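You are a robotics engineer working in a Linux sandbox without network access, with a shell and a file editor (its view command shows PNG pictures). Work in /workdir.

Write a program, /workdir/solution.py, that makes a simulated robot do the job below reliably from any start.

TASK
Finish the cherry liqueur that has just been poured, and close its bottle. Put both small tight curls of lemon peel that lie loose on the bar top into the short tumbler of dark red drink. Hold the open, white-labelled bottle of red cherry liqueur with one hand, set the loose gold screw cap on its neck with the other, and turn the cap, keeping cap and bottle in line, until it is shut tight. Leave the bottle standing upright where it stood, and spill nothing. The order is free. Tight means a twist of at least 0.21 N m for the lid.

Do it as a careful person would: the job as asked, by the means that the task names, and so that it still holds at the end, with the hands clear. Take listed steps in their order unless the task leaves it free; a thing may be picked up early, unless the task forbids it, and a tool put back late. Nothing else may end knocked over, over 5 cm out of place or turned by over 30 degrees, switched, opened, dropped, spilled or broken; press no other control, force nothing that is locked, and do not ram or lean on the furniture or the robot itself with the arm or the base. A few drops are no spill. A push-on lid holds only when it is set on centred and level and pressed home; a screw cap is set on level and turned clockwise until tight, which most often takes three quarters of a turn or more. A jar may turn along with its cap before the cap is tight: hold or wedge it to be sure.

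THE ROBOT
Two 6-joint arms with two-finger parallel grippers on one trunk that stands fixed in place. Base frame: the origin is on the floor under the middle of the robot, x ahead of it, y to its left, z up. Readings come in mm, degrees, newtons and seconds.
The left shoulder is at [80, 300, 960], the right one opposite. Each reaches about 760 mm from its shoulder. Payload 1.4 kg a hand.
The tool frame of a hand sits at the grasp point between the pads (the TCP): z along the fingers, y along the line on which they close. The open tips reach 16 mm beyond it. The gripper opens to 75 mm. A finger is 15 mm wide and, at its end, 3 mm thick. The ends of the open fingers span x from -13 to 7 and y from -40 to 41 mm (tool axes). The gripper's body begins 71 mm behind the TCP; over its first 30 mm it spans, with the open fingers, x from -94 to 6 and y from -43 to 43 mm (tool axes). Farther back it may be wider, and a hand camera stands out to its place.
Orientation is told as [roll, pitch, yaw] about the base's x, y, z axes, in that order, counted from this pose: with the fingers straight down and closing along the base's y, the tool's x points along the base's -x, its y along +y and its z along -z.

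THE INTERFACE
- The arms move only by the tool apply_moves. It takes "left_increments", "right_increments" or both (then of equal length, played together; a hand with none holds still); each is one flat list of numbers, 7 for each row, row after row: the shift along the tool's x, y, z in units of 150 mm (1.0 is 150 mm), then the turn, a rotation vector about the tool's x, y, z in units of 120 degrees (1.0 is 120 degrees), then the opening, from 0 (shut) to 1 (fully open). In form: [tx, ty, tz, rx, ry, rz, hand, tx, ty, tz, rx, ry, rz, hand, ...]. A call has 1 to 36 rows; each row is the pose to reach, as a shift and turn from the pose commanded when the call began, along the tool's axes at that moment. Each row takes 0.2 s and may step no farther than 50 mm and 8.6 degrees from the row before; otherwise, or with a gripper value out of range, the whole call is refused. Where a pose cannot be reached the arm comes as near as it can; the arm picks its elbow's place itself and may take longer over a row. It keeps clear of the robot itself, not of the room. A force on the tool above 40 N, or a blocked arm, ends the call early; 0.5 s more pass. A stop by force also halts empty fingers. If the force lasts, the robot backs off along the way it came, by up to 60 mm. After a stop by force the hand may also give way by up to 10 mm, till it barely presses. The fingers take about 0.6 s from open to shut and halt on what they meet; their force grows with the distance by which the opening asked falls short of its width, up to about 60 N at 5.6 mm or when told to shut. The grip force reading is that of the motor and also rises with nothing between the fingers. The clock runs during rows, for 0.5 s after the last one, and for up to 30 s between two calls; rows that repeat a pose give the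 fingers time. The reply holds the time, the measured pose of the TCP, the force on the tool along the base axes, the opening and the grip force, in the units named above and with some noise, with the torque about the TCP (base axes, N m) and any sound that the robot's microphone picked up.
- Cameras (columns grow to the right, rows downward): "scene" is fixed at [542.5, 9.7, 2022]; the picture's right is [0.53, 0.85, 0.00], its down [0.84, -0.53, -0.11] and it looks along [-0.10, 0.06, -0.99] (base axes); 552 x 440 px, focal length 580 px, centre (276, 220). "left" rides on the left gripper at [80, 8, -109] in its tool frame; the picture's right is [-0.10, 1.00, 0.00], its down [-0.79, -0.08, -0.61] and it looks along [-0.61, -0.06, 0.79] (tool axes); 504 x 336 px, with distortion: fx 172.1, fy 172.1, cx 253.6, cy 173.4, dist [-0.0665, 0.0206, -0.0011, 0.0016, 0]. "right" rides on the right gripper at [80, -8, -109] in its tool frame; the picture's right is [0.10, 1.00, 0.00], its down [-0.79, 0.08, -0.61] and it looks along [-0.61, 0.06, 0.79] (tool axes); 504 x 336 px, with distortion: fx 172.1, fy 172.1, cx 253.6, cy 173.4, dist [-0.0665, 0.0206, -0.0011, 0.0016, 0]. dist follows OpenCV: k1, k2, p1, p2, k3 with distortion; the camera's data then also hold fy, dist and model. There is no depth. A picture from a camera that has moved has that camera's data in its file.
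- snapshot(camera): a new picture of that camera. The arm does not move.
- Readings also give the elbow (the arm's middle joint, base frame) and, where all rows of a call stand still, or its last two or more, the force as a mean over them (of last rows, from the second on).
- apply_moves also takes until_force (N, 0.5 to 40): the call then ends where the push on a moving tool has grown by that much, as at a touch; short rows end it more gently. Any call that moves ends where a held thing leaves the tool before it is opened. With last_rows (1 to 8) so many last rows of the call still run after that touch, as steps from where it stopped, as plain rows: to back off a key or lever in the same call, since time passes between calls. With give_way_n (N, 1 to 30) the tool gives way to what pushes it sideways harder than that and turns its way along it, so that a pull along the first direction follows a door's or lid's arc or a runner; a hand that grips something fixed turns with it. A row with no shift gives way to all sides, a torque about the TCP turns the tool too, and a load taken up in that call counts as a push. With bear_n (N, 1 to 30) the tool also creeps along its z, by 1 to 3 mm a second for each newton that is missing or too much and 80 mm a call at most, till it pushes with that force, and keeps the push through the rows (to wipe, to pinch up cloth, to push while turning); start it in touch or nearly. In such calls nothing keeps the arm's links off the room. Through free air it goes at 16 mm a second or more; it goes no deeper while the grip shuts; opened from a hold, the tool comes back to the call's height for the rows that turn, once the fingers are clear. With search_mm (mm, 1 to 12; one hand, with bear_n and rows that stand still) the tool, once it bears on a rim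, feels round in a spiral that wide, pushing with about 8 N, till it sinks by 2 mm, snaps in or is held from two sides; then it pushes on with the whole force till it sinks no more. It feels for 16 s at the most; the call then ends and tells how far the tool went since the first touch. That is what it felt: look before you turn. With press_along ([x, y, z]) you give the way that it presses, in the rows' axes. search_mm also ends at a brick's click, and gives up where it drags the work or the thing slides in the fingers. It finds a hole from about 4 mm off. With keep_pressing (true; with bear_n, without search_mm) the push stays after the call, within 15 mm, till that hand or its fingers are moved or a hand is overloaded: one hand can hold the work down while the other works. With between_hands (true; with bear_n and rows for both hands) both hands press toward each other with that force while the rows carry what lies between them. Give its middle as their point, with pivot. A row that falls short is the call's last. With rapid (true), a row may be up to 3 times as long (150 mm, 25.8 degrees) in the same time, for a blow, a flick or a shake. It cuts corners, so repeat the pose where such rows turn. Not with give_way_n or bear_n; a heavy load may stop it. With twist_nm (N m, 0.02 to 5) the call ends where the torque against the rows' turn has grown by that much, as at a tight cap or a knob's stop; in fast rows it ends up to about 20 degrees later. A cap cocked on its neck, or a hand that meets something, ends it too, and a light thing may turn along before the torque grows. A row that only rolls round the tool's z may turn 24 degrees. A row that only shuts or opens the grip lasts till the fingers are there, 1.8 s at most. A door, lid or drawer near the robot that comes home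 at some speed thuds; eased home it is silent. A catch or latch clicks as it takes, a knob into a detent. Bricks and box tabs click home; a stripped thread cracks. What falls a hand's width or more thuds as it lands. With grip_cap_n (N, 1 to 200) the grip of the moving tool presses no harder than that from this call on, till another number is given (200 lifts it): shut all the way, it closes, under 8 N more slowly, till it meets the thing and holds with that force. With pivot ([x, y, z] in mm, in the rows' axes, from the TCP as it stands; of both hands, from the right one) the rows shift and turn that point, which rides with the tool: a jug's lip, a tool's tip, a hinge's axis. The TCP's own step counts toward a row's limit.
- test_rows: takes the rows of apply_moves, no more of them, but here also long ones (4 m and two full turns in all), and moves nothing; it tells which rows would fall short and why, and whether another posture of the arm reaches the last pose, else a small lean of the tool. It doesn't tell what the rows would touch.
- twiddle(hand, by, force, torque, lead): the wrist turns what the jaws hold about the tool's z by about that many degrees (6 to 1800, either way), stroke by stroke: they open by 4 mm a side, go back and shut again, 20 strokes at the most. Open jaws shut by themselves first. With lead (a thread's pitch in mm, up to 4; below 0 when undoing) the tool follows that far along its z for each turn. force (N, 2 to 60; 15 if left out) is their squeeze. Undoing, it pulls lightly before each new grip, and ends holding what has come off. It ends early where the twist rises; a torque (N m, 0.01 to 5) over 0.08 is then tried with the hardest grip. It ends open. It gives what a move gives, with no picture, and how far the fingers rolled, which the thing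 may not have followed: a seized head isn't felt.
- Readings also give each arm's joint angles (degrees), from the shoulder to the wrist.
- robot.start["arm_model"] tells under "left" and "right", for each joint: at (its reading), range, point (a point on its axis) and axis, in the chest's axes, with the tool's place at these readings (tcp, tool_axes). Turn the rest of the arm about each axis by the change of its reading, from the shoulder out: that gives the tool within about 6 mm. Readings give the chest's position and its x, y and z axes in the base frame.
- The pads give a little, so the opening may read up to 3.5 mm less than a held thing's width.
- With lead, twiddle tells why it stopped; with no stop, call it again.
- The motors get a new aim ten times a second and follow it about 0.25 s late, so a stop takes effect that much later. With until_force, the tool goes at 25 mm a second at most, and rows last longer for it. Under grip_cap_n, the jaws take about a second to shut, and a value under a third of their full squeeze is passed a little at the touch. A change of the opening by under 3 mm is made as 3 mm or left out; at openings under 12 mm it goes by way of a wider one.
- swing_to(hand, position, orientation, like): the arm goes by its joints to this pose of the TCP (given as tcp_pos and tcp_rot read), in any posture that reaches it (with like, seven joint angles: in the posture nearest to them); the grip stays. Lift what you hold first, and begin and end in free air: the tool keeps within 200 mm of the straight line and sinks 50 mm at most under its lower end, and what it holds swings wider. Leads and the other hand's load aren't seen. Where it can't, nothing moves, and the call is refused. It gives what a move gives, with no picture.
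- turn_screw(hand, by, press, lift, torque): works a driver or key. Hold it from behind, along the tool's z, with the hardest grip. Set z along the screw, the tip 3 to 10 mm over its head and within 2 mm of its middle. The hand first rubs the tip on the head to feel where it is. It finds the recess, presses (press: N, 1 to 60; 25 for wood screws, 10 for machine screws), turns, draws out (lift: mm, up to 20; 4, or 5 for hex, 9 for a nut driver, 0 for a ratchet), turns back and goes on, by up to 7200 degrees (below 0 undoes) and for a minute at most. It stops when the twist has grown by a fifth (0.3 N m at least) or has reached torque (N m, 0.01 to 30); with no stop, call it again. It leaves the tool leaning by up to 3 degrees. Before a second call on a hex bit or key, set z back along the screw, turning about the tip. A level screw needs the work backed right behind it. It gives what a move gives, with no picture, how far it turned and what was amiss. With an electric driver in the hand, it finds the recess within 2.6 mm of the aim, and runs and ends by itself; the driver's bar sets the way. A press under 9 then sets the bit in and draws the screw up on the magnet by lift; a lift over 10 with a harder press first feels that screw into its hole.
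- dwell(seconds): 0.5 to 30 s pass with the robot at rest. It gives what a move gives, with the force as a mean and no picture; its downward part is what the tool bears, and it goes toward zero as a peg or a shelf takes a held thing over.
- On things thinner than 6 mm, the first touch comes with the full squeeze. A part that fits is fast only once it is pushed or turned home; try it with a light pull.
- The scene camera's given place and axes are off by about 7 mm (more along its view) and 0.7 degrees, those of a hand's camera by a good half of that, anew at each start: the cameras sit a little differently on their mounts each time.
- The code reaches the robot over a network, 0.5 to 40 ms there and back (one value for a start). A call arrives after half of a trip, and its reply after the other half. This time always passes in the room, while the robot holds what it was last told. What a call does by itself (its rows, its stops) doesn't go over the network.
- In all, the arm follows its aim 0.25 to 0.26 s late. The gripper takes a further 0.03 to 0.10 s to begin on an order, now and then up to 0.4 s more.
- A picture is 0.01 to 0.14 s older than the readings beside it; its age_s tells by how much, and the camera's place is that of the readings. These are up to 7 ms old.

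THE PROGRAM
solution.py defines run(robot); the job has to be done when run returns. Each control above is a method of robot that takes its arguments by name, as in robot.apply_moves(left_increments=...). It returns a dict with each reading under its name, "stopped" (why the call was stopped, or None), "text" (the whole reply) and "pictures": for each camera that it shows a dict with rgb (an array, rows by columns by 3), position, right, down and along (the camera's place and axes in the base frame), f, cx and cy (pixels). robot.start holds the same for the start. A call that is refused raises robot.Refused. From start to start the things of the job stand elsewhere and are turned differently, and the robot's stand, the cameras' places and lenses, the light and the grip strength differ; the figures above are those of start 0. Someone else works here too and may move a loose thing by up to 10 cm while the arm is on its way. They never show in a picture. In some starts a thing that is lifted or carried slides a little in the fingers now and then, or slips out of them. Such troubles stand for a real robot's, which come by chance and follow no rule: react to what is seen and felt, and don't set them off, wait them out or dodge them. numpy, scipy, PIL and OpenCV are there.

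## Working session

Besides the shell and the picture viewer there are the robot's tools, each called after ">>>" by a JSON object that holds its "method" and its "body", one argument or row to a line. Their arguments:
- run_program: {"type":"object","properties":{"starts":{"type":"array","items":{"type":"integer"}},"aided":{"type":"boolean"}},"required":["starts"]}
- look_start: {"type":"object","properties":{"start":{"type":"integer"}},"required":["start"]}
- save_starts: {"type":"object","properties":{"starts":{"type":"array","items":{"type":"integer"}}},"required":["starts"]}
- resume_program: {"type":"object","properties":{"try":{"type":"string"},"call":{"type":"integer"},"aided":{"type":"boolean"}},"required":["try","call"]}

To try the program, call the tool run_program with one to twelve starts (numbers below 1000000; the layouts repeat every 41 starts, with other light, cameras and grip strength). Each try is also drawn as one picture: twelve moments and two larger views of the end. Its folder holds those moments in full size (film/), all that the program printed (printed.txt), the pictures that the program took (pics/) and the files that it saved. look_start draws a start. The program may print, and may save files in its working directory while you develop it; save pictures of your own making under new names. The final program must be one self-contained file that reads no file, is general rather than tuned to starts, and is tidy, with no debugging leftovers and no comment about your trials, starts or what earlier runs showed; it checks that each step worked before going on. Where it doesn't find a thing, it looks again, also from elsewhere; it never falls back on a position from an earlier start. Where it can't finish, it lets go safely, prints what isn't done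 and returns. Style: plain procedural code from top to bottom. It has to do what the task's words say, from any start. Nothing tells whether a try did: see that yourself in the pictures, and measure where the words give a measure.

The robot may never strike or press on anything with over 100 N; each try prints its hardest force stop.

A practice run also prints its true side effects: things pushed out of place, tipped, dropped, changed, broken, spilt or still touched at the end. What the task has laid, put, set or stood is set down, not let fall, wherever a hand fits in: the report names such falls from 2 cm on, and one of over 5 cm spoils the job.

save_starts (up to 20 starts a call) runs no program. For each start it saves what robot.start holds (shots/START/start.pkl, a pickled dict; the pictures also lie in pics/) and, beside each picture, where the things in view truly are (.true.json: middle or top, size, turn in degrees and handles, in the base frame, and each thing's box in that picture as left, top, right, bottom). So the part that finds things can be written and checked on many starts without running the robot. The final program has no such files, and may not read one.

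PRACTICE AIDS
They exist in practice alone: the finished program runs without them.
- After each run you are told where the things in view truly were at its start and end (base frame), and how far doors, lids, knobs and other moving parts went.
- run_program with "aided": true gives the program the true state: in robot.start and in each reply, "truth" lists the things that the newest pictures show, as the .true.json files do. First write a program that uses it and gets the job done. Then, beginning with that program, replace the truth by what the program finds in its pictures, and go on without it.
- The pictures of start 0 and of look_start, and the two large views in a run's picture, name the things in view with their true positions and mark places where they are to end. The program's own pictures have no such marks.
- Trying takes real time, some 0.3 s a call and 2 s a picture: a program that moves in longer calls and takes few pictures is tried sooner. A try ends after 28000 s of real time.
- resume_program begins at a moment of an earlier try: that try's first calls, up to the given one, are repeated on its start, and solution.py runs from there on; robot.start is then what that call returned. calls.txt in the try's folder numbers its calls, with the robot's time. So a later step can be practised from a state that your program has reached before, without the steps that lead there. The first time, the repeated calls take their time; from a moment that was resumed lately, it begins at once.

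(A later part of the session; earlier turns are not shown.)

```bash
cd /workdir/dev; cat p1*.py p2*.py p3*.py
```

```text
"""Put two lemon curls into the tumbler and screw the cap onto the liqueur bottle.

Lengths are in mm, angles in degrees, places in the robot's base frame.
"""
import cv2
import numpy as np
from scipy.spatial.transform import Rotation

# The robot.
HANDS = ("left", "right")
CAMERAS = HANDS + ("scene",)
SIDE = {"left": 1.0, "right": -1.0}
OTHER = {"left": "right", "right": "left"}
JOINT_LOW = np.array([-140.0, -65, 22, -84, 10, -112])
JOINT_HIGH = np.array([160.0, 112, 168, 84, 170, 112])
FINGERS_DOWN = np.diag([-1.0, 1.0, -1.0])
WRIST_TO_TCP = np.array([44.0, 0.0, 166.25])
FULL_OPENING = 75.0
CAMERA_PLACE = np.array([80.0, 8.0, -109.0])
CAMERA_TILT = 37.7
# Edges of the left gripper as its camera sees them: both ends, and the way from dark to light.
FINGER_EDGES = np.array([[[8.9, 37.5, -50], [8.9, 37.5, -5], [0, -1, 0]],
                         [[8.9, 56.7, -50], [8.9, 44.6, -22], [0, 1, 0]],
                         [[8.9, 40.4, -14], [8.9, 39.9, 8], [0, 1, 0]],
                         [[-36.7, 37.5, -30], [-10.2, 37.5, 10], [0, -1, 0]]])
BODY_EDGE = np.array([[[-0.5, -17, -71], [-0.5, 0, -71], [-0.7, 0, 0.7]]])
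GRIPPER_EDGES = np.vstack([FINGER_EDGES, FINGER_EDGES * [1, -1, 1], BODY_EDGE, BODY_EDGE])
GRIPPER_MIDDLE = np.array([0.0, 0.0, -35.0])
DITHER = np.array([0.5, 1.1, -1.3, 1.2, 0.7, 0.7])
STIFFNESS = np.array([80, 80, 80, 11.4, 10.3, 10])    # of the joints, in N m per radian
# Likely size and mean of a hand camera's errors: its arm's six joint offsets, the TCP's
# error in the first posture, and the camera's shift and turn on its mount.
ERROR_SPREAD = np.array([0.4, 0.25, 0.3, 2.3, 1.5, 2.3, 1.6, 1.6, 1.6, 1.9, 2.1, 3.8, 0.32, 0.2, 0.2])
ERROR_MEAN = np.array([0, 0, 0, 0, 0, 0, -1.0, 0, 0, 0, -0.5, 0.8, 0.5, 0, 0])

# The bar and the things on it. Profiles are (height over the bar, radius).
BAR_Z = 920.0
STRIP_DEPTH = 280.0
BOTTLE_PROFILE = np.array([[0, 36], [105, 36], [120, 34.5], [135, 30], [160, 20.5],
                           [182, 13.5], [195, 12.5], [253, 12.5]])
BOTTLE_HEIGHT = 253.0
BOTTLE_WEIGHT = 6.0    # N
TUMBLER_PROFILE = np.array([[0, 36.5], [92, 38.5]])
TUMBLER_HEIGHT = 92.0
DRINK_HEIGHT = 26.5
CAP_RADIUS = 16.0
CAP_HEIGHT = 22.0
CURL_RADIUS = 8.0
UP = np.array([0.0, 0.0, 1.0])

# Grips: the point of the tool where the thing sits, and how wide the fingers open for it.
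PINCH_POINT = np.array([0.5, 0.0, 7.0])
FINGERTIP = np.array([0.0, 0.0, 16.0])
CAP_POINT = np.array([0.0, 0.0, 2.0])
NECK_POINT = np.array([0.0, 0.0, 4.0])
CURL_OPENING = 50.0
CAP_OPENING = 54.0
NECK_OPENING = 60.0
NECK_GRIP_HEIGHT = 190.0
DRAG_LIFT = 6.0
CARRY_LIFT = 14.0
CARRY_TILT = 2.5
# Heights of the cap's middle: over the neck, on its rim, and slipped over it.
HOVER_HEIGHT = 277.0
RIM_HEIGHT = 264.0
SEATED_HEIGHT = 249.0
CAP_PRESS = 1.5       # N
TIGHT_TWIST = 0.21    # N m
# How poorly a curl is held, by the angle from the fingers' closing line to its axis.
CURL_GRIP_COST = np.array([[0, 65], [10, 38], [18, 23], [30, 19], [42, 21], [50, 28], [57, 36], [65, 50], [75, 14],
                           [85, 2], [95, 0], [105, 2], [115, 13], [125, 50], [140, 65], [150, 44], [158, 44],
                           [168, 65]])
# A picture scores over this for a glass that is there, and under it for one that is not.
GLASS_SCORE = {"bottle": 1.5, "tumbler": 1.2}
# For each thing the squeeze in N, and the least and greatest width of a good grip.
GRIPS = {"curl": (4, 10, 36), "cap": (30, 28, 35), "bottle": (200, 18, 34)}

# Poses for the survey (see front_pose), and how much they vary when it is repeated.
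SURVEY = np.array([[-70, 190, 45, 50, 15], [0, 150, -15, 25, -30], [130, 290, 30, 38, 15],
                   [210, 250, -15, 45, -20], [200, 150, 15, 40, 0], [90, 150, 20, 70, 0]])
SURVEY_PLAY = np.array([50, 30, 12, 8, 10])

MOST_TRIES = 6
MOST_ROUNDS = 20
MOST_STROKES = 10
MOST_DRAGS = 4

arms = {}    # per hand: commanded joints, opening, calibration
world = {}   # the robot, its last reply, the bar's edge and the things found


# ---------------------------------------------------------------- kinematics

def turn(axis, angle):
    """Rotation matrices about axis 0, 1 or 2."""
    angle = np.radians(angle)
    matrix = np.zeros(np.shape(angle) + (3, 3))
    i, j = (axis + 1) % 3, (axis + 2) % 3
    matrix[..., axis, axis] = 1
    matrix[..., i, i] = matrix[..., j, j] = np.cos(angle)
    matrix[..., j, i] = np.sin(angle)
    matrix[..., i, j] = -np.sin(angle)
    return matrix


def aim(yaw, pitch, roll=0.0):
    """Tool axes with the fingers raised by pitch from straight down, toward yaw."""
    return turn(2, yaw) @ turn(1, -np.asarray(pitch)) @ FINGERS_DOWN @ turn(2, roll)


def rotation_vector(matrix):
    return Rotation.from_matrix(matrix).as_rotvec(degrees=True)


def heading(vector):
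    return np.degrees(np.arctan2(vector[..., 1], vector[..., 0]))


def direction(angle):
    return turn(2, angle)[..., 0]


def length(vector):
    return np.linalg.norm(vector, axis=-1)


def at_height(place, height):
    """The point over place at this height over the bar."""
    return np.asarray(place) * [1, 1, 0] + UP * (BAR_Z + np.asarray(height)[..., None])


def arm_base(hand):
    return np.array([60.0, 300.0 * SIDE[hand], 960.0]) + arms[hand]["shift"]


def bearing(hand, place):
    return heading(place - arm_base(hand))


def chain(hand, joints):
    """TCP, tool axes and centres of the links' bulk for joint angles (..., 6)."""
    q = np.moveaxis(joints, -1, 0)
    swing = turn(2, -SIDE[hand] * q[0])
    shoulder = arm_base(hand) + 20 * swing[..., 0]
    elbow = shoulder + 264 * (swing @ turn(1, q[1]))[..., 2]
    forearm = swing @ turn(1, q[1] + q[2])
    crank = elbow - 60 * forearm[..., 0]
    knuckle = crank + 245 * forearm[..., 2]
    link = swing @ turn(1, q[1] + q[2] + q[3])
    wrist = knuckle + 74 * link[..., 2]
    axes = link @ turn(0, SIDE[hand] * (90 - q[4])) @ turn(2, -SIDE[hand] * q[5])
    bulk = [shoulder + (elbow - shoulder) * k for k in (0.55, 0.78, 1)]
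    bulk += [crank + (knuckle - crank) * k for k in np.linspace(0, 1, 6)]
    bulk += [(knuckle + wrist) / 2, wrist, wrist - 55 * link[..., 0]]
    return wrist + axes @ WRIST_TO_TCP, axes, np.stack(bulk, -2)


def tool_pose(hand, joints):
    return chain(hand, joints)[:2]


def solve_joints(hand, place, axes):
    """Joint angles for tool poses; NaN where the arm is too short."""
    wrist = place - axes @ WRIST_TO_TCP - arm_base(hand)
    swing = heading(wrist)
    local = turn(2, -swing) @ axes
    bend = -np.degrees(np.arcsin(np.clip(local[..., 1, 2], -1, 1)))
    pitch = (np.degrees(np.arctan2(local[..., 0, 2], local[..., 2, 2])) + 60) % 360 - 60
    roll = heading((turn(0, -bend) @ turn(1, -pitch) @ local)[..., 0])
    out = length(wrist[..., :2]) - 20 - 74 * np.sin(np.radians(pitch))
    high = wrist[..., 2] - 74 * np.cos(np.radians(pitch))
    forearm = np.hypot(245, 60)
    cosine = (out ** 2 + high ** 2 - 264 ** 2 - forearm ** 2) / (2 * 264 * forearm)
    fold = np.arccos(np.where(np.abs(cosine) <= 1, cosine, np.nan))
    shoulder = np.degrees(np.arctan2(out, high)
                          - np.arctan2(forearm * np.sin(fold), 264 + forearm * cosine))
    elbow = np.degrees(fold + np.arctan2(60, 245))
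    side = SIDE[hand]
    return np.stack([-side * swing, shoulder, elbow, pitch - shoulder - elbow,
                     90 - side * bend, -side * roll], -1)


def in_range(hand, joints):
    read = joints - arms[hand]["offset"]
    return ((read >= JOINT_LOW) & (read <= JOINT_HIGH)).all(-1)


def flex(joints):
    """How far the joints give under the arm's own weight, unseen by the motors."""
    upper, fore, link = np.moveaxis(np.radians(np.cumsum(joints[..., 1:4], -1)), -1, 0)
    bend, none = np.radians(joints[..., 4]), np.zeros_like(link)
    return np.stack([none, 0.21 * np.sin(upper) + 0.05 * np.sin(fore), 0.21 * np.sin(fore),
                     0.5 * np.sin(link), -0.28 * np.cos(bend) * np.cos(link), none], -1)


def motor_pose(hand, joints):
    """The tool's pose as the robot reckons it for these joint angles."""
    return tool_pose(hand, joints - flex(joints))


def sag(hand, joints, weight):
    """How far the joints give way under a weight at the TCP."""
    nudged = tool_pose(hand, joints[..., None, :] + 0.1 * np.eye(6))[0]
    levers = (nudged[..., 2] - tool_pose(hand, joints)[0][..., 2:]) / np.radians(0.1) / 1000
    return np.degrees(weight * levers / STIFFNESS)


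def read_joints(hand):
    """The joints' angles but for their offsets, from the TCP reading, which is finer than their own."""
    reply = world["reply"]
    axes = Rotation.from_euler("xyz", reply[hand + "_tcp_rot"], degrees=True).as_matrix()
    joints = solve_joints(hand, reply[hand + "_tcp_pos"] + arms[hand]["shift"], axes @ FINGERS_DOWN)
    coarse = np.delete(reply[hand + "_joint angles"], 2)
    joints = joints if np.abs(joints - coarse).max() < 1 else coarse
    return joints + flex(joints)


def true_joints(hand):
    return read_joints(hand) + arms[hand]["offset"]


def true_pose(hand):
    return tool_pose(hand, true_joints(hand))


def true_yaw(hand):
    return heading(true_pose(hand)[1][:, 2])


def aimed_joints(hand):
    return arms[hand]["command"] + arms[hand]["offset"]


# ----------------------------------------------------------------- clearance

def finger_points(opening):
    """Points on the outline of both fingers, in tool axes."""
    points = []
    for z, top in ((15, -4), (6, -10), (-4, -18), (-17, -29), (-30, -41), (-44, -59), (-58, -92)):
        thickness = 3 + (15 - z) * 0.27
        for side in (-1, 1):
            inner, outer = side * opening / 2, side * (opening / 2 + thickness)
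            points += [[6, inner, z], [6, outer, z], [top, inner, z],
                       [(top + 6) / 2, (inner + outer) / 2, z]]
    return np.array(points)


def arm_spheres(hand, joints, opening):
    """Centres and radii of spheres that stand for the arm; the fingers come first."""
    place, axes, bulk = chain(hand, joints)
    fingers = finger_points(opening)
    body = [[x, y, z, 8] for x in (-86, -58, -30, -2) for y in (-35, -12, 12, 35) for z in (-72, -93)]
    body += [[-44, 0, z, 33] for z in (-110, -135)]
    body += [[x, 0, -114, 7] for x in (5, 25, 45, 62)] + [[83, 8 * SIDE[hand], -112, 19]]
    body = np.array(body, float)
    local = np.vstack([fingers, body[:, :3]])
    centres = place[..., None, :] + local @ np.swapaxes(axes, -1, -2)
    radii = np.concatenate([np.zeros(len(fingers)), body[:, 3], np.full(bulk.shape[-2], 40.0)])
    return np.concatenate([centres, bulk], -2), radii


def corner_distance(a, b):
    """Signed distance to the quadrant a < 0, b < 0."""
    return np.hypot(np.maximum(a, 0), np.maximum(b, 0)) + np.minimum(np.maximum(a, b), 0)


def depth_on_bar(place):
    return place @ direction(world["bar_heading"]) - world["bar_edge"]


def thing_distance(name, place, points):
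    radial = length(points[..., :2] - place[:2])
    height = points[..., 2] - BAR_Z
    if name == "bottle":
        return corner_distance(radial - np.interp(height, *BOTTLE_PROFILE.T), height - BOTTLE_HEIGHT - 4)
    if name == "tumbler":
        wall = np.abs(radial - np.interp(height, *TUMBLER_PROFILE.T)) - 1.5
        return np.minimum(corner_distance(wall, height - TUMBLER_HEIGHT),
                          corner_distance(radial - 35, height - DRINK_HEIGHT))
    return corner_distance(radial - CAP_RADIUS, height - CAP_HEIGHT)


def clearance(hand, joints, opening, ignore=(), things=None, partner=None):
    """Least distance of the arm from the room, the things, the other arm and its own first axis.

    ignore names things to leave out; "bar" in it lets the fingers alone touch the bar.
    partner gives the other arm's joints in place of its present ones.
    """
    points, radii = arm_spheres(hand, joints, opening)
    depth, height = depth_on_bar(points), points[..., 2] - BAR_Z
    gap = corner_distance(-depth, height)
    if "bar" in ignore:
        gap[..., radii == 0] = np.inf
    gap = np.minimum(gap, corner_distance(world["free_depth"] - depth, height - 310))
    gap = np.minimum(gap, corner_distance(points[..., 0] - 205, height + 10))
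    gap = np.minimum(gap, length(points[..., :2]) - 70)
    for name, place in (world["things"] if things is None else things).items():
        if name not in ignore:
            gap = np.minimum(gap, thing_distance(name, place, points))
    wrist_out = ((points[..., -2, :] - arm_base(hand)) * direction(-SIDE[hand] * joints[..., 0])).sum(-1)
    gap = np.minimum((gap - radii).min(-1), wrist_out - 45)
    other = OTHER[hand]
    if other not in ignore:
        theirs, their_radii = arm_spheres(other, aimed_joints(other) if partner is None else partner,
                                          arms[other]["opening"])
        square = (points ** 2).sum(-1)[..., None] + (theirs ** 2).sum(-1) - 2 * points @ theirs.T
        apart = (np.sqrt(np.maximum(square, 0)) - their_radii).min(-1) - radii
        gap = np.minimum(gap, apart.min(-1) - 10)
    return gap


# -------------------------------------------------------------------- motion

def spaced(hand, path, step):
    """The joint path after its first point, cut into rows of at most step."""
    rows = []
    for start, end in zip(path[:-1], path[1:]):
        places, axes = tool_pose(hand, np.linspace(start, end, 9))
        turned = length(rotation_vector(np.swapaxes(axes[:-1], 1, 2) @ axes[1:])).max()
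        count = 8 * max(length(np.diff(places, axis=0)).max() / step, turned / 7.5)
        rows += list(np.linspace(start, end, int(count) + 2)[1:])
    return np.array(rows)


def follow(hand, path, step=40.0, **options):
    """Move through true joint angles. Returns the reason if the move was stopped."""
    arm = arms[hand]
    if not np.isfinite(path).all():
        return "out of reach"
    rows = spaced(hand, np.vstack([arm["command"], np.asarray(path) - arm["offset"]]), step)
    for first in range(0, len(rows), 36):
        part = rows[first:first + 36]
        origin, frame = motor_pose(hand, arm["command"])
        places, axes = motor_pose(hand, part)
        increments = np.column_stack([(places - origin) @ frame / 150,
                                      rotation_vector(frame.T @ axes) / 120,
                                      np.full(len(part), arm["asked"] / FULL_OPENING)])
        world["reply"] = world["robot"].apply_moves(
            **{hand + "_increments": increments.ravel().tolist()}, **options)
        arm["command"] = part[-1]
        if world["reply"]["stopped"] or "out of reach" in world["reply"]["text"]:
            arm["command"] = read_joints(hand)
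            return world["reply"]["stopped"] or "out of reach"
    return None


def rocking(sizes):
    """Swings to and fro that keep the joints from sticking, one row for each size."""
    return (sizes * (-1) ** np.arange(len(sizes)))[:, None] * DITHER


def shake(hand, joints):
    """Rock the joints about their aim, less and less, so that friction lets them settle there."""
    return follow(hand, joints + rocking(np.append(np.linspace(1.3, 0.3, 14), 0)))


def settle(hand, joints, tolerance=1.5):
    """Bring the arm truly to joints, making up for its friction and sag."""
    goal, target = tool_pose(hand, joints)[0], joints
    for _ in range(3):
        stopped = shake(hand, target)
        if stopped or length(true_pose(hand)[0] - goal) < tolerance:
            return stopped
        target = target + np.clip(0.6 * (joints - true_joints(hand)), -1, 1)
    return None


def straight(hand, place):
    """Joint path that takes the TCP to place on a straight line, as far as the arm reaches."""
    origin, axes = tool_pose(hand, aimed_joints(hand))
    path = solve_joints(hand, np.linspace(origin, place, 2 + int(length(place - origin) / 25))[1:], axes)
    return path[np.logical_and.accumulate(in_range(hand, path))]


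def set_grip(hand, opening, force=None):
    """Open or shut the fingers and return the width that they reach."""
    arms[hand]["asked"] = opening
    follow(hand, [aimed_joints(hand)], **({} if force is None else {"grip_cap_n": force}))
    arms[hand]["opening"] = world["reply"][hand + "_gripper_width"]
    return arms[hand]["opening"]


def begin(robot):
    world.update(robot=robot, reply=robot.start, things={}, curl_axes={}, last_goal=None,
                 errors={camera: ERROR_MEAN * (camera in HANDS) for camera in CAMERAS},
                 calibrated=False, surveys=0, free_depth=0.0, deepest=STRIP_DEPTH + 25,
                 drags=0, curls_added=0, afloat=False, capped=False, tight=False, home=None, bottle_turn=0.0)
    for hand in HANDS:
        arms[hand] = {"offset": np.zeros(6), "shift": np.zeros(3),
                      "asked": FULL_OPENING, "opening": FULL_OPENING,
                      "load": None, "source": None, "way_out": None, "setbacks": []}
        arms[hand]["command"] = arms[hand]["first_joints"] = read_joints(hand)
        arms[hand]["first_place"] = true_pose(hand)[0]


# ------------------------------------------------------------------- cameras

def project(view, points):
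    """Pixel columns and rows of points; NaN for those behind the camera or far off its axis."""
    local = (points - view["place"]) @ view["axes"].T
    ahead = np.where(local[..., 2] > 0.4 * length(local), local[..., 2], np.nan)
    x, y = local[..., 0] / ahead, local[..., 1] / ahead
    k1, k2, p1, p2, k3 = view["distortion"]
    square = x * x + y * y
    scale = 1 + square * (k1 + square * (k2 + square * k3))
    bent = np.stack([x * scale + 2 * p1 * x * y + p2 * (square + 2 * x * x),
                     y * scale + 2 * p2 * x * y + p1 * (square + 2 * y * y)], -1)
    return bent * np.diag(view["lens"])[:2] + view["lens"][:2, 2]


def camera_rays(view, pixels):
    """Unit rays through pixels, in the camera's axes."""
    flat = cv2.undistortPointsIter(np.asarray(pixels, float).reshape(-1, 1, 2), view["lens"],
                                   view["distortion"], None, None, (3, 20, 1e-9)).reshape(-1, 2)
    rays = np.column_stack([flat, np.ones(len(flat))])
    return rays / length(rays)[:, None]


def sample(image, pixels):
    """The image's values at pixels; NaN outside it."""
    flat = np.nan_to_num(pixels.reshape(-1, 2), nan=-9.0).astype(np.float32)
    padded = np.pad(flat, ((0, -len(flat) % 1024), (0, 0))).reshape(-1, 1024, 2)
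    values = cv2.remap(image, padded, None, cv2.INTER_LINEAR, borderValue=(np.nan,) * 4)
    return values.reshape(-1, *image.shape[2:])[:len(flat)].reshape(*pixels.shape[:-1], *image.shape[2:])


def values_at(view, image, points):
    return sample(image, project(view, points))


def balanced(rgb):
    """The picture without its colour cast; most of the room is grey."""
    tint = np.median(((rgb + 2) / (rgb[..., 1:2] + 2)).reshape(-1, 3), axis=0)
    return np.minimum(rgb * (tint.max() / tint), 255) * (tint[1] / tint.max())


def make_view(camera, picture):
    rough = np.array([picture["right"], picture["down"], picture["along"]], float)
    lens = np.array([[picture["f"], 0, picture["cx"] - 0.5],
                     [0, picture.get("fy", picture["f"]), picture["cy"] - 0.5], [0, 0, 1]])
    view = {"camera": camera, "rgb": balanced(np.asarray(picture["rgb"], np.float32)), "lens": lens,
            "distortion": np.array(picture.get("dist", np.zeros(5)), float),
            "place": np.array(picture["position"], float),
            "axes": Rotation.from_matrix(rough).as_matrix()}
    view["shade"] = np.log(view["rgb"].mean(-1) + 12)
    return view


def find_mat(views, angles, distances, gaps):
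    """Heading and distance of the bar's front edge, told by the pale mat behind the dark strip."""
    scores = np.zeros((len(angles), len(distances)))
    for row, angle in enumerate(angles):
        normal = direction(angle)
        line = (BAR_Z * UP + (distances + STRIP_DEPTH)[:, None, None] * normal
                + np.arange(-900.0, 900, 15)[:, None] * direction(angle + 90))
        steps = [values_at(view, view["darkness"], line - gap * normal)
                 - values_at(view, view["darkness"], line + gap * normal) for view in views for gap in gaps]
        scores[row] = np.nansum(np.clip(steps, -1, 1), axis=(0, 2))
    row, column = np.unravel_index(scores.argmax(), scores.shape)
    return angles[row], distances[column]


def find_bar(view):
    angle, distance = find_mat([view], np.arange(-70, 70, 2.0), np.arange(170, 720, 10.0), (20, 60))
    return find_mat([view], angle + np.arange(-3, 3, 0.25), distance + np.arange(-25, 25, 1.0), (3, 6))


# ------------------------------------------------------------------ planning

def grid(*ranges):
    """All combinations of the ranges' values, one flat array for each range."""
    return [values.ravel().astype(float) for values in np.meshgrid(*ranges, indexing="ij")]


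def span(a, b):
    """Roughly how far the arm sweeps between two sets of joint angles."""
    return length((a - b) * [8, 7, 5, 3, 3, 1.5])


def choose(hand, paths, costs, opening, least, ample, **options):
    """Index and total cost of the best of paths (n, poses, 6), or (None, inf).

    A path must keep least clear of everything; each mm short of ample adds 1 to its cost.
    Paths that end near a pose where something went wrong cost more.
    """
    costs = costs + sum(10 * (span(paths[:, -1], pose) < 100) for pose in arms[hand]["setbacks"])
    usable = np.flatnonzero(in_range(hand, paths).all(-1))
    usable = usable[np.argsort(costs[usable], kind="stable")]
    best, lowest = None, np.inf
    size = max(1, 200 // paths.shape[1])
    for first in range(0, len(usable), size):
        part = usable[first:first + size]
        if costs[part[0]] >= lowest:
            break
        gaps = clearance(hand, paths[part], opening, **options).min(-1)
        totals = np.where(gaps >= least, costs[part] + np.maximum(ample - gaps, 0), np.inf)
        if totals.min() < lowest:
            best, lowest = part[totals.argmin()], totals.min()
    return best, lowest


def route(hand, goal):
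    """Joint path from the arm's pose to goal through free air, or None.

    Trees of free moves grow from both ends till they meet. A load stays over the bar if it can.
    """
    start, opening, loaded = aimed_joints(hand), arms[hand]["opening"], arms[hand]["load"] is not None
    ends = clearance(hand, np.array([start, goal]), opening)
    brink = min(25, *(depth_on_bar(tool_pose(hand, np.array([start, goal]))[0]) - 3))
    random = np.random.default_rng(0)

    def advance(a, b):
        line = np.linspace(a, b, 3 + int(span(a, b) / 14))
        need = np.minimum(ends[0] - 2 + 0.12 * span(line, start), ends[1] - 2 + 0.12 * span(line, goal))
        free = clearance(hand, line, opening) >= np.minimum(need, margin)
        free &= (depth_on_bar(tool_pose(hand, line)[0]) >= brink) | (not over_bar)
        return line[:np.argmin(np.append(free, False))], free.all()

    def shortened(path):
        ahead = next(k for k in range(len(path) - 1, 0, -1) if k == 1 or advance(path[0], path[k])[1])
        return [path[ahead], *(shortened(path[ahead:]) if ahead < len(path) - 1 else [])]

    for margin, over_bar, count in ((25, loaded, 100), (12, loaded, 400), (12, False, 600)):
        if advance(start, goal)[1]:
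            return [goal]
        trees = [[start]], [[goal]]
        for draw in range(count):
            spread = random.uniform(0.1, 0.6 + draw / 150) * np.array([25, 30, 30, 30, 35, 15])
            target = start + random.uniform() * (goal - start) + spread * random.normal(size=6)
            target = np.clip(target, JOINT_LOW + 6, JOINT_HIGH - 6)
            for tree in trees[::(-1) ** draw]:
                branch = min(tree, key=lambda path: span(path[-1], target))
                line, met = advance(branch[-1], target)
                if len(line) < 3:
                    break
                target = line[-1 if met else 2 * len(line) // 3]
                tree.append([*branch, line[len(line) // 3], target])
            else:
                if met:
                    return shortened(trees[0][-1] + trees[1][-1][-2::-1])
    return None


def travel(hand, goal):
    """Go to goal through free air and come to rest. Tells whether the arm got there."""
    path = route(hand, goal)
    if path is None:
        return False
    return follow(hand, [*np.repeat(path, 2, axis=0), *[goal] * 6]) is None


def front_pose(hand, inward, height, yaw, pitch, roll, depth=0.0):
    """Joints for a pose in front of the bar, as like the one asked for as there is room for.

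    inward, yaw and roll count toward the robot's middle, from the arm's base and the bar's normal.
    """
    normal, side = direction(world["bar_heading"]), -SIDE[hand]
    back, shift, rise, tilt = grid(np.arange(0, 420, 20), (-60, 0, 60), (-80, -40, 0, 40), (0, 12, 24))
    places = (at_height(arm_base(hand), height + rise)
              + (depth - back - depth_on_bar(arm_base(hand)))[:, None] * normal
              + (side * (inward + shift))[:, None] * np.cross(UP, normal))
    poses = solve_joints(hand, places, aim(world["bar_heading"] + side * yaw, pitch + tilt, side * roll))
    costs = 0.1 * back + 0.15 * np.abs(shift) + 0.2 * np.abs(rise) + 0.6 * tilt
    best, _ = choose(hand, poses[:, None], costs, arms[hand]["opening"], 20, 40)
    return None if best is None else poses[best]


def park(hand):
    goal = front_pose(hand, -60, 130, 10, 25, 0, depth=-150)
    return goal is not None and travel(hand, goal)


def leave_start(hand):
    """Draw the hand back from the bar and raise it above the bar's top."""
    place = tool_pose(hand, aimed_joints(hand))[0]
    points, radii = arm_spheres(hand, aimed_joints(hand), FULL_OPENING)
    back = np.clip((depth_on_bar(points) + radii).max() + 20, 0, max(place[0] - 228, 0))
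    place = place - back * direction(world["bar_heading"])
    for goal in (place, np.maximum(place, [-np.inf, -np.inf, BAR_Z + 50])):
        path = straight(hand, goal)
        if len(path):
            follow(hand, path, step=25)
```

```bash
cd /workdir/dev; cat p6*.py p7*.py
```

```text
# --------------------------------------------------------------- grip planning

NO_PLAN = {"cost": np.inf}


def cheapest(plans):
    return min(plans, key=lambda plan: plan["cost"], default=NO_PLAN)


def strain(joints):
    """By how many degrees the elbow is too straight and the wrist too bent for fine work."""
    return np.maximum(42 - joints[..., 2], 0) + np.maximum(np.abs(joints[..., 4] - 90) - 60, 0)


def plan_approach(hand, places, point, poses, costs, opening, least, ample, distance=60.0, **options):
    """The best straight approach that brings a point of the tool to one of places.

    poses holds the candidates' yaw, pitch, roll and the slope that the hand comes down on.
    """
    yaw, pitch, roll, slope = np.broadcast_arrays(*poses)
    axes = aim(yaw, pitch, roll)
    back = (turn(2, yaw) @ turn(1, slope))[..., 0] * -distance
    steps = np.linspace(1, 0, 4)[:, None] * back[:, None]
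    paths = solve_joints(hand, (places - axes @ point)[:, None] + steps, axes[:, None])
    best, cost = choose(hand, paths, costs + 0.3 * strain(paths).max(-1), opening, least, ample, **options)
    if best is None:
        return NO_PLAN
    return {"cost": cost, "hand": hand, "path": paths[best], "opening": opening,
            "yaw": yaw[best], "pitch": pitch[best], "roll": roll[best]}


def plan_pinch(hand, name, place, pitches=range(5, 81, 5), rolls=(0,), axis=None, ignore=(), **options):
    """A fingertip grip on a curl or the cap at place; axis is the heading of a curl's axis."""
    swing, pitch, roll, slope = grid(range(-90, 91, 6), pitches, rolls, (90, 45))
    yaw = bearing(hand, place) + swing
    closing = aim(yaw, pitch, roll)[..., 1]
    tilt = np.degrees(np.arcsin(np.abs(closing[:, 2])))
    costs = 0.06 * np.abs(swing) + 0.15 * np.abs(pitch - 25) + 0.05 * np.abs(roll) + tilt + 3 * (slope < 90)
    if axis is not None:
        costs += np.interp((axis - heading(closing)) % 180, *CURL_GRIP_COST.T)
    height, opening = (CAP_HEIGHT / 2, CAP_OPENING) if name == "cap" else (CURL_RADIUS, CURL_OPENING)
    level = tilt < 10
    return plan_approach(hand, at_height(place, height), PINCH_POINT,
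                         (yaw[level], pitch[level], roll[level], slope[level]), costs[level],
                         opening, 2, 16, ignore=("bar", name, *ignore), **options)


def plan_curl_pinch(hand, name, place, **options):
    return plan_pinch(hand, name, place, rolls=(0, -10, 10, -20, 20, -50, 50, -90, 90),
                      axis=world["curl_axes"][name], **options)


def plan_drag(pinch, place, axis):
    """How to draw a pinched curl along the bar and turn it, so that it can then be taken across its axis."""
    hand = pinch["hand"]
    distance, way, twist, pitch = grid((0, 30, 60, 90, 130, 170, 210), range(-120, 121, 15), range(-75, 76, 15),
                                       (25, 35, 45))
    spots = place - distance[:, None] * direction(bearing(hand, place) + way)
    share = np.linspace(0, 1, 9)
    axes = aim(pinch["yaw"] + twist[:, None] * share, pinch["pitch"], pinch["roll"])
    lines = at_height(place + share[:, None] * (spots - place)[:, None], CURL_RADIUS + DRAG_LIFT)
    drags = solve_joints(hand, lines - axes @ PINCH_POINT, axes)
    swing = (axis + twist - bearing(hand, spots) + 90) % 180 - 90
    axes = aim(bearing(hand, spots) + swing, pitch)
    across = solve_joints(hand, at_height(spots, CURL_RADIUS) - axes @ PINCH_POINT, axes)
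    across[depth_on_bar(spots) < min(80, depth_on_bar(place))] = np.nan
    costs = 0.06 * distance + 0.06 * np.abs(twist) + 0.1 * np.abs(swing) + 0.2 * pitch + strain(across)
    best, cost = choose(hand, np.concatenate([drags, across[:, None]], 1), costs, CURL_OPENING, 2, 16, ignore=("bar",))
    if best is None:
        return NO_PLAN
    return {"cost": cost, "path": drags[best], "spot": spots[best], "axis": axis + twist[best]}


def plan_side_grip(hand, place, pitch, **options):
    """A grip on the standing cap from the side, as needed to turn it on the neck."""
    swing, slope = grid(range(-70, 71, 10), (45, 75, 20))
    return plan_approach(hand, at_height(place, CAP_HEIGHT / 2), CAP_POINT,
                         (bearing(hand, place) + swing, pitch, 0, slope),
                         0.06 * np.abs(swing) + 0.05 * np.abs(slope - 45), CAP_OPENING, 6, 16,
                         ignore=("bar", "cap"), **options)


def plan_rake(hand, name):
    """How to lay the shut fingers over a curl that is too far off for a pinch, their tip well beyond it."""
    place = world["things"][name]
    swing, pitch, roll, height = grid(range(-60, 61, 10), range(54, 67, 3), (-90, -75, 75, 90), range(2, 14))
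    yaw, beyond = bearing(hand, place) + swing, (2 * CURL_RADIUS + 1 - height) * np.tan(np.radians(pitch))
    return plan_approach(hand, at_height(place + beyond[:, None] * direction(yaw), height), FINGERTIP,
                         (yaw, pitch, roll, 55), 0.25 * np.abs(swing) - 0.1 * np.abs(roll) - 1.5 * beyond, 0, 3, 6,
                         distance=68.0, ignore=("bar", name, OTHER[hand]))


def plan_release(hand, opening, **options):
    """The lowest pose in the tumbler's mouth at which the fingers can let go of a curl."""
    tumbler = world["things"]["tumbler"]
    swing, pitch, height, ahead, slope = grid(range(-60, 61, 15), range(5, 96, 10), range(50, 121, 7),
                                              (-10, 0, 10), (90, 45))
    yaw = bearing(hand, tumbler) + swing
    places = at_height(tumbler + ahead[:, None] * direction(yaw), height)
    costs = 0.3 * (height - 50) + 0.05 * np.abs(swing) + 0.3 * np.abs(ahead) + 2 * (slope < 90)
    return plan_approach(hand, places, PINCH_POINT, (yaw, pitch, 0, slope), costs, opening, 7, 11, **options)


def free_spots(name, depths, radius):
    """Places on the strip with room for the named thing."""
    normal = direction(world["bar_heading"])
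    depth, across = grid(depths, np.arange(-450, 451, 40))
    spots = BAR_Z * UP + (world["bar_edge"] + depth)[:, None] * normal + across[:, None] * np.cross(UP, normal)
    return spots[room_at(name, spots) > radius]


def room_at(name, spots):
    """Distance from spots to the nearest other thing."""
    gaps = [length((spots - place)[..., :2]) - (40 if other in ("bottle", "tumbler") else CAP_RADIUS)
            for other, place in world["things"].items() if other != name]
    return np.min(gaps, axis=0)


def plan_relay(name, depths, plan_next, things=None):
    """How to move a small thing to a spot where plan_next(spot) finds a grip on it."""
    place = world["things"][name]
    grips = [plan_pinch(hand, name, place, [pitch], things=things) for hand in HANDS for pitch in (15, 25, 35, 45)]
    if name != "cap":
        grips += [plan_curl_pinch(hand, name, place) for hand in HANDS]
    spots = free_spots(name, depths, 45)
    spots = sorted(((plan_next(spot)["cost"] + 0.02 * length(spot - place), spot) for spot in spots),
                   key=lambda pair: pair[0])
    best = NO_PLAN
    for cost, spot in spots:
        for grip in grips:
            if cost + grip["cost"] < best["cost"]:
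                pitches = [grip["pitch"]] if name == "cap" else range(5, 81, 5)
                end = plan_pinch(grip["hand"], name, spot, pitches, things=things)
                best = cheapest([best, {**grip, "cost": cost + grip["cost"] + end["cost"], "spot": spot}])
    return best


def plan_neck_grip(hand, place, yaws, costs, **options):
    yaw, pitch = grid(yaws, (100, 108, 92))
    things = {**world["things"], "bottle": place}
    return plan_approach(hand, at_height(place, NECK_GRIP_HEIGHT), NECK_POINT, (yaw, pitch, 0, 0),
                         np.repeat(costs, 3) + 0.2 * np.abs(pitch - 100), NECK_OPENING, 6, 12,
                         distance=70.0, things=things, **options)


def carry_way(start, end, bulge, share):
    """Places at each share of the way from start to end, which bows out sideways by bulge."""
    aside = bulge * direction(heading(end - start) + 90)
    return start + share[:, None] * (end - start) + np.sin(np.pi * share)[:, None] * aside


def carry_line(hand, places, yaws, pitch, lift):
    """Joints for the gripped neck with the bottle over each of places."""
    axes = aim(yaws, pitch)
    return solve_joints(hand, at_height(places, NECK_GRIP_HEIGHT + lift) - axes @ NECK_POINT, axes)


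def plan_carry(hand, spot, twist):
    """How to move the bottle to spot, turning it by about twist."""
    place, share = world["things"]["bottle"], np.linspace(0, 1, 20)
    ways = {bulge: carry_way(place, spot, bulge, share) for bulge in (0, 25, -25, 50, -50, 80, -80)}
    ways = {bulge: way for bulge, way in ways.items()
            if room_at("bottle", way).min() > min(55, room_at("bottle", way[[0, -1]]).min() - 1)
            and depth_on_bar(way).min() > min(45, depth_on_bar(way[[0, -1]]).min() - 1)
            and depth_on_bar(way).max() < max(STRIP_DEPTH - 40, depth_on_bar(way[[0, -1]]).max() + 1)}
    best = NO_PLAN
    for swing in (0, -15, 15, -30, 30, -45, 45) if ways else ():
        yaw = bearing(hand, place) + swing
        grip = plan_neck_grip(hand, place, [yaw], [0.1 * abs(swing)])
        if grip["cost"] >= best["cost"]:
            continue
        changes = np.arange(-60.0, 61, 10)
        end = plan_neck_grip(hand, spot, yaw + twist + changes, 0.25 * np.abs(changes))
        if grip["cost"] + end["cost"] < best["cost"]:
            yaws = yaw + share * (end["yaw"] - yaw)
            lines = [carry_line(hand, way, yaws, grip["pitch"], 20) for way in ways.values()]
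            index, cost = choose(hand, np.array(lines), 0.15 * np.abs(list(ways)), 25, 10, 20, ignore=("bottle",))
            if index is not None:
                best = cheapest([best, {**grip, "cost": grip["cost"] + end["cost"] + cost,
                                        "end_yaw": end["yaw"], "bulge": list(ways)[index]}])
    return best


def turning_poses(hand, place, yaws, pitch, height):
    """Joints that hold the cap's middle at this height over place."""
    axes = aim(yaws, pitch)
    return solve_joints(hand, at_height(place, height) - axes @ CAP_POINT, axes)


def plan_strokes(hand, place, pitch, partner):
    """The widest run of yaws, from high to low, through which the hand can turn the cap on the neck."""
    yaws = bearing(hand, place) + np.arange(90.0, -91, -5)
    poses = turning_poses(hand, place, yaws, pitch, SEATED_HEIGHT)
    hovers = turning_poses(hand, place, yaws, pitch, HOVER_HEIGHT)
    good = in_range(hand, poses) & in_range(hand, hovers) & (np.abs(poses[:, 4] - 90) < 70)
    things = {**world["things"], "bottle": place}
    good[good] = clearance(hand, poses[good], CAP_OPENING, things=things, partner=partner) >= 3
    runs = np.split(yaws, np.flatnonzero(np.diff(good)) + 1)[int(not good[0])::2]
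    return max(runs, key=len, default=yaws[:0])


def plan_station(turner, place):
    """How the other hand holds the bottle at place while the turner screws the cap on."""
    holder = OTHER[turner]
    away = np.arange(-30.0, 61, 10)
    hold = plan_neck_grip(holder, place, bearing(holder, place) - SIDE[holder] * away,
                          0.15 * np.abs(away - 40), ignore=(turner,))
    if hold is NO_PLAN:
        return NO_PLAN
    plans = []
    for pitch in (72, 80):
        yaws = plan_strokes(turner, place, pitch, hold["path"][-1])
        if len(yaws) >= 7:
            cost = hold["cost"] + 500 / min(5 * len(yaws), 90) + 0.2 * (80 - pitch)
            plans.append({"cost": cost, "turner": turner, "hold": hold, "pitch": pitch, "place": place,
                          "yaws": yaws[:19]})
    return cheapest(plans)


def plan_cap_fetch(station):
    """The turner's side grip on the cap, or else the move that brings the cap within such a grip."""
    things = {**world["things"], "bottle": station["place"]}

    def side_grip(place):
        holder = station["hold"]["hand"]
        if SIDE[holder] * (bearing(holder, place) - bearing(holder, station["place"])) > 0:
            return NO_PLAN
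        return plan_side_grip(station["turner"], place, station["pitch"], things=things,
                              partner=station["hold"]["path"][-1])

    direct = side_grip(world["things"]["cap"]) if "cap" in world["things"] else {"cost": 0}
    return direct if direct is not NO_PLAN else plan_relay("cap", (55,), side_grip, things)


def plan_capping():
    """Where to cap the bottle and with which hands; it is moved only if that helps much."""
    place = world["things"]["bottle"]
    stations = []
    for spot in [place, *free_spots("bottle", (50, 85, 120, 160), 60)]:
        effort = 0 if spot is place else 25 + 0.03 * length(spot - place)
        stations += [{**station, "cost": station["cost"] + effort}
                     for station in (plan_station(turner, spot) for turner in HANDS) if station is not NO_PLAN]
    best = NO_PLAN
    for station in sorted(stations, key=lambda plan: plan["cost"]):
        if station["cost"] + 8 >= best["cost"]:
            break
        carry = {"cost": 0}
        if station["place"] is not place:
            carry = cheapest([plan_carry(hand, station["place"], 0) for hand in HANDS])
        if station["cost"] + 0.3 * carry["cost"] < best["cost"]:
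            cost = station["cost"] + 0.3 * carry["cost"] + 0.5 * plan_cap_fetch(station)["cost"]
            best = cheapest([best, {**station, "cost": cost}])
    return best


# -------------------------------------------------------------------- looking

def require(condition, trouble):
    if not condition:
        raise RuntimeError(trouble)


def take_view(camera):
    """A new picture, with the camera's place corrected as far as it is known."""
    view = make_view(camera, world["robot"].snapshot(camera=camera)["pictures"][camera])
    view["arms"] = {hand: read_joints(hand) for hand in HANDS}
    view["openings"] = {hand: arms[hand]["opening"] for hand in HANDS}
    view["mount"] = view["place"], view["axes"]
    if camera in HANDS:
        tool, frame = motor_pose(camera, view["arms"][camera])
        view["mount"] = (view["place"] + arms[camera]["shift"] - tool) @ frame, view["axes"] @ frame
    view["place"], view["axes"] = camera_pose(view, world["errors"][camera])
    prepare(view)
    return view


def survey():
    """Pictures of the bar from both hands in varied poses, and from the scene camera."""
    world["free_depth"] = 0.0
    random = np.random.default_rng(world["surveys"])
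    wishes = SURVEY + min(world["surveys"], 1) * SURVEY_PLAY * random.uniform(-1, 1, SURVEY.shape)
    world["surveys"] += 1
    views = []
    for hand in HANDS:
        for wish in wishes:
            goal = front_pose(hand, *wish)
            if goal is not None and travel(hand, goal):
                views.append(take_view(hand))
        park(hand)
    return views + [take_view("scene")]


def learn_cameras(views):
    for hand in HANDS:
        own = [view for view in views if view["camera"] == hand]
        require(len(own) >= 3, f"the {hand} hand has no room to look round")
        arms[hand]["gripper"] = find_gripper(hand, own)
    calibrate(views, np.zeros((0, 3)), (8, 6, 4, 3, 2))
    marks = [place for place, owners in yellow_things(views, 13) if len(owners) >= 4]
    calibrate(views, np.reshape(marks, (-1, 3)), (8, 5, 3, 2, 2))
    world["bar_edge"] = find_mat(views, [world["bar_heading"]],
                                 world["bar_edge"] + np.arange(-60.0, 61), (3, 6))[1]
    world["calibrated"] = True


def find_things(views):
    """Note where the bottle, the tumbler and the loose cap and curls are."""
    things, places = world["things"], strip_places()
    for name in ("bottle", "tumbler"):
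        place = find_glass(name, views, places)
        require(glass_evidence(name, views, place) > 0, f"the {name} is not in sight")
        things[name] = place
        places = places[length(places - things[name]) > 62]
    loose = [(at_height(place, 0), [views[index] for index in owners])
             for place, owners in yellow_things(views) if len(owners) >= 4]
    things = {name: things[name] for name in ("bottle", "tumbler")}
    for index, (place, showing) in enumerate(sorted(loose, key=lambda pair: -cap_likeness(*pair))):
        if index == 0 and cap_likeness(place, showing) > 0.58:
            things["cap"] = place
        else:
            things[f"curl {index}"] = place
            world["curl_axes"][f"curl {index}"] = fit_curl(showing, place)[0]
    world["things"] = things
    world["afloat"] = peel_afloat(views, things["tumbler"])
    world["capped"] = "cap" not in things and cap_on_neck(views, things["bottle"])
    world["deepest"] = max(world["deepest"], *(depth_on_bar(place) + 30 for place in things.values()))
    world["free_depth"] = world["deepest"]


def confirm(name, watcher):
    """Make sure that the bottle or tumbler has not been moved; if no camera shows it, the watcher seeks a view."""
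    evidence = glass_evidence(name, [take_view(camera) for camera in CAMERAS], world["things"][name])
    if abs(evidence) < 0.3:
        for wish in SURVEY:
            goal = front_pose(watcher, *wish)
            if abs(evidence) < 0.3 and goal is not None and travel(watcher, goal):
                evidence += glass_evidence(name, [take_view(watcher)], world["things"][name])
        require(park(watcher), f"the {watcher} hand did not get out of the way")
    require(evidence >= 0, f"the {name} is no longer where it was")


def plan_look(hand, name, yaw):
    """Joints from which the hand's camera looks down on a small thing from close by, about along yaw."""
    swing, distance, slope, below = grid(range(-60, 61, 15), (150, 180, 220, 260), (45, 35, 25), (18, 28, 8))
    target = at_height(world["things"][name], 10)
    cameras = target - distance[:, None] * (turn(2, yaw + swing) @ turn(1, slope))[..., 0]
    axes = aim(yaw + swing, 90 - CAMERA_TILT - slope + below)
    poses = solve_joints(hand, cameras - axes @ (CAMERA_PLACE * [1, SIDE[hand], 1]), axes)
    sight = np.linspace(target, cameras, 20)
    gaps = [thing_distance(glass, world["things"][glass], sight) for glass in ("bottle", "tumbler")]
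    poses[np.min(gaps, axis=(0, 1)) < 15] = np.nan
    costs = 0.15 * np.abs(swing) + 0.1 * distance + 0.4 * (45 - slope) + 0.25 * np.abs(below - 18) + 2 * strain(poses)
    best, _ = choose(hand, poses[:, None], costs, arms[hand]["opening"], 15, 30)
    return None if best is None else poses[best]


def locate(name, view):
    """Where the view shows a curl or the cap, near its noted place; None if it is not there."""
    place = world["things"][name]
    if name == "cap":
        spot = fit_cap(view, place)
    else:
        axis, spot = fit_curl([view], place)
        if abs((axis - world["curl_axes"][name] + 90) % 180 - 90) > 25:
            return None
    return spot if length(spot - place) < 16 else None
```

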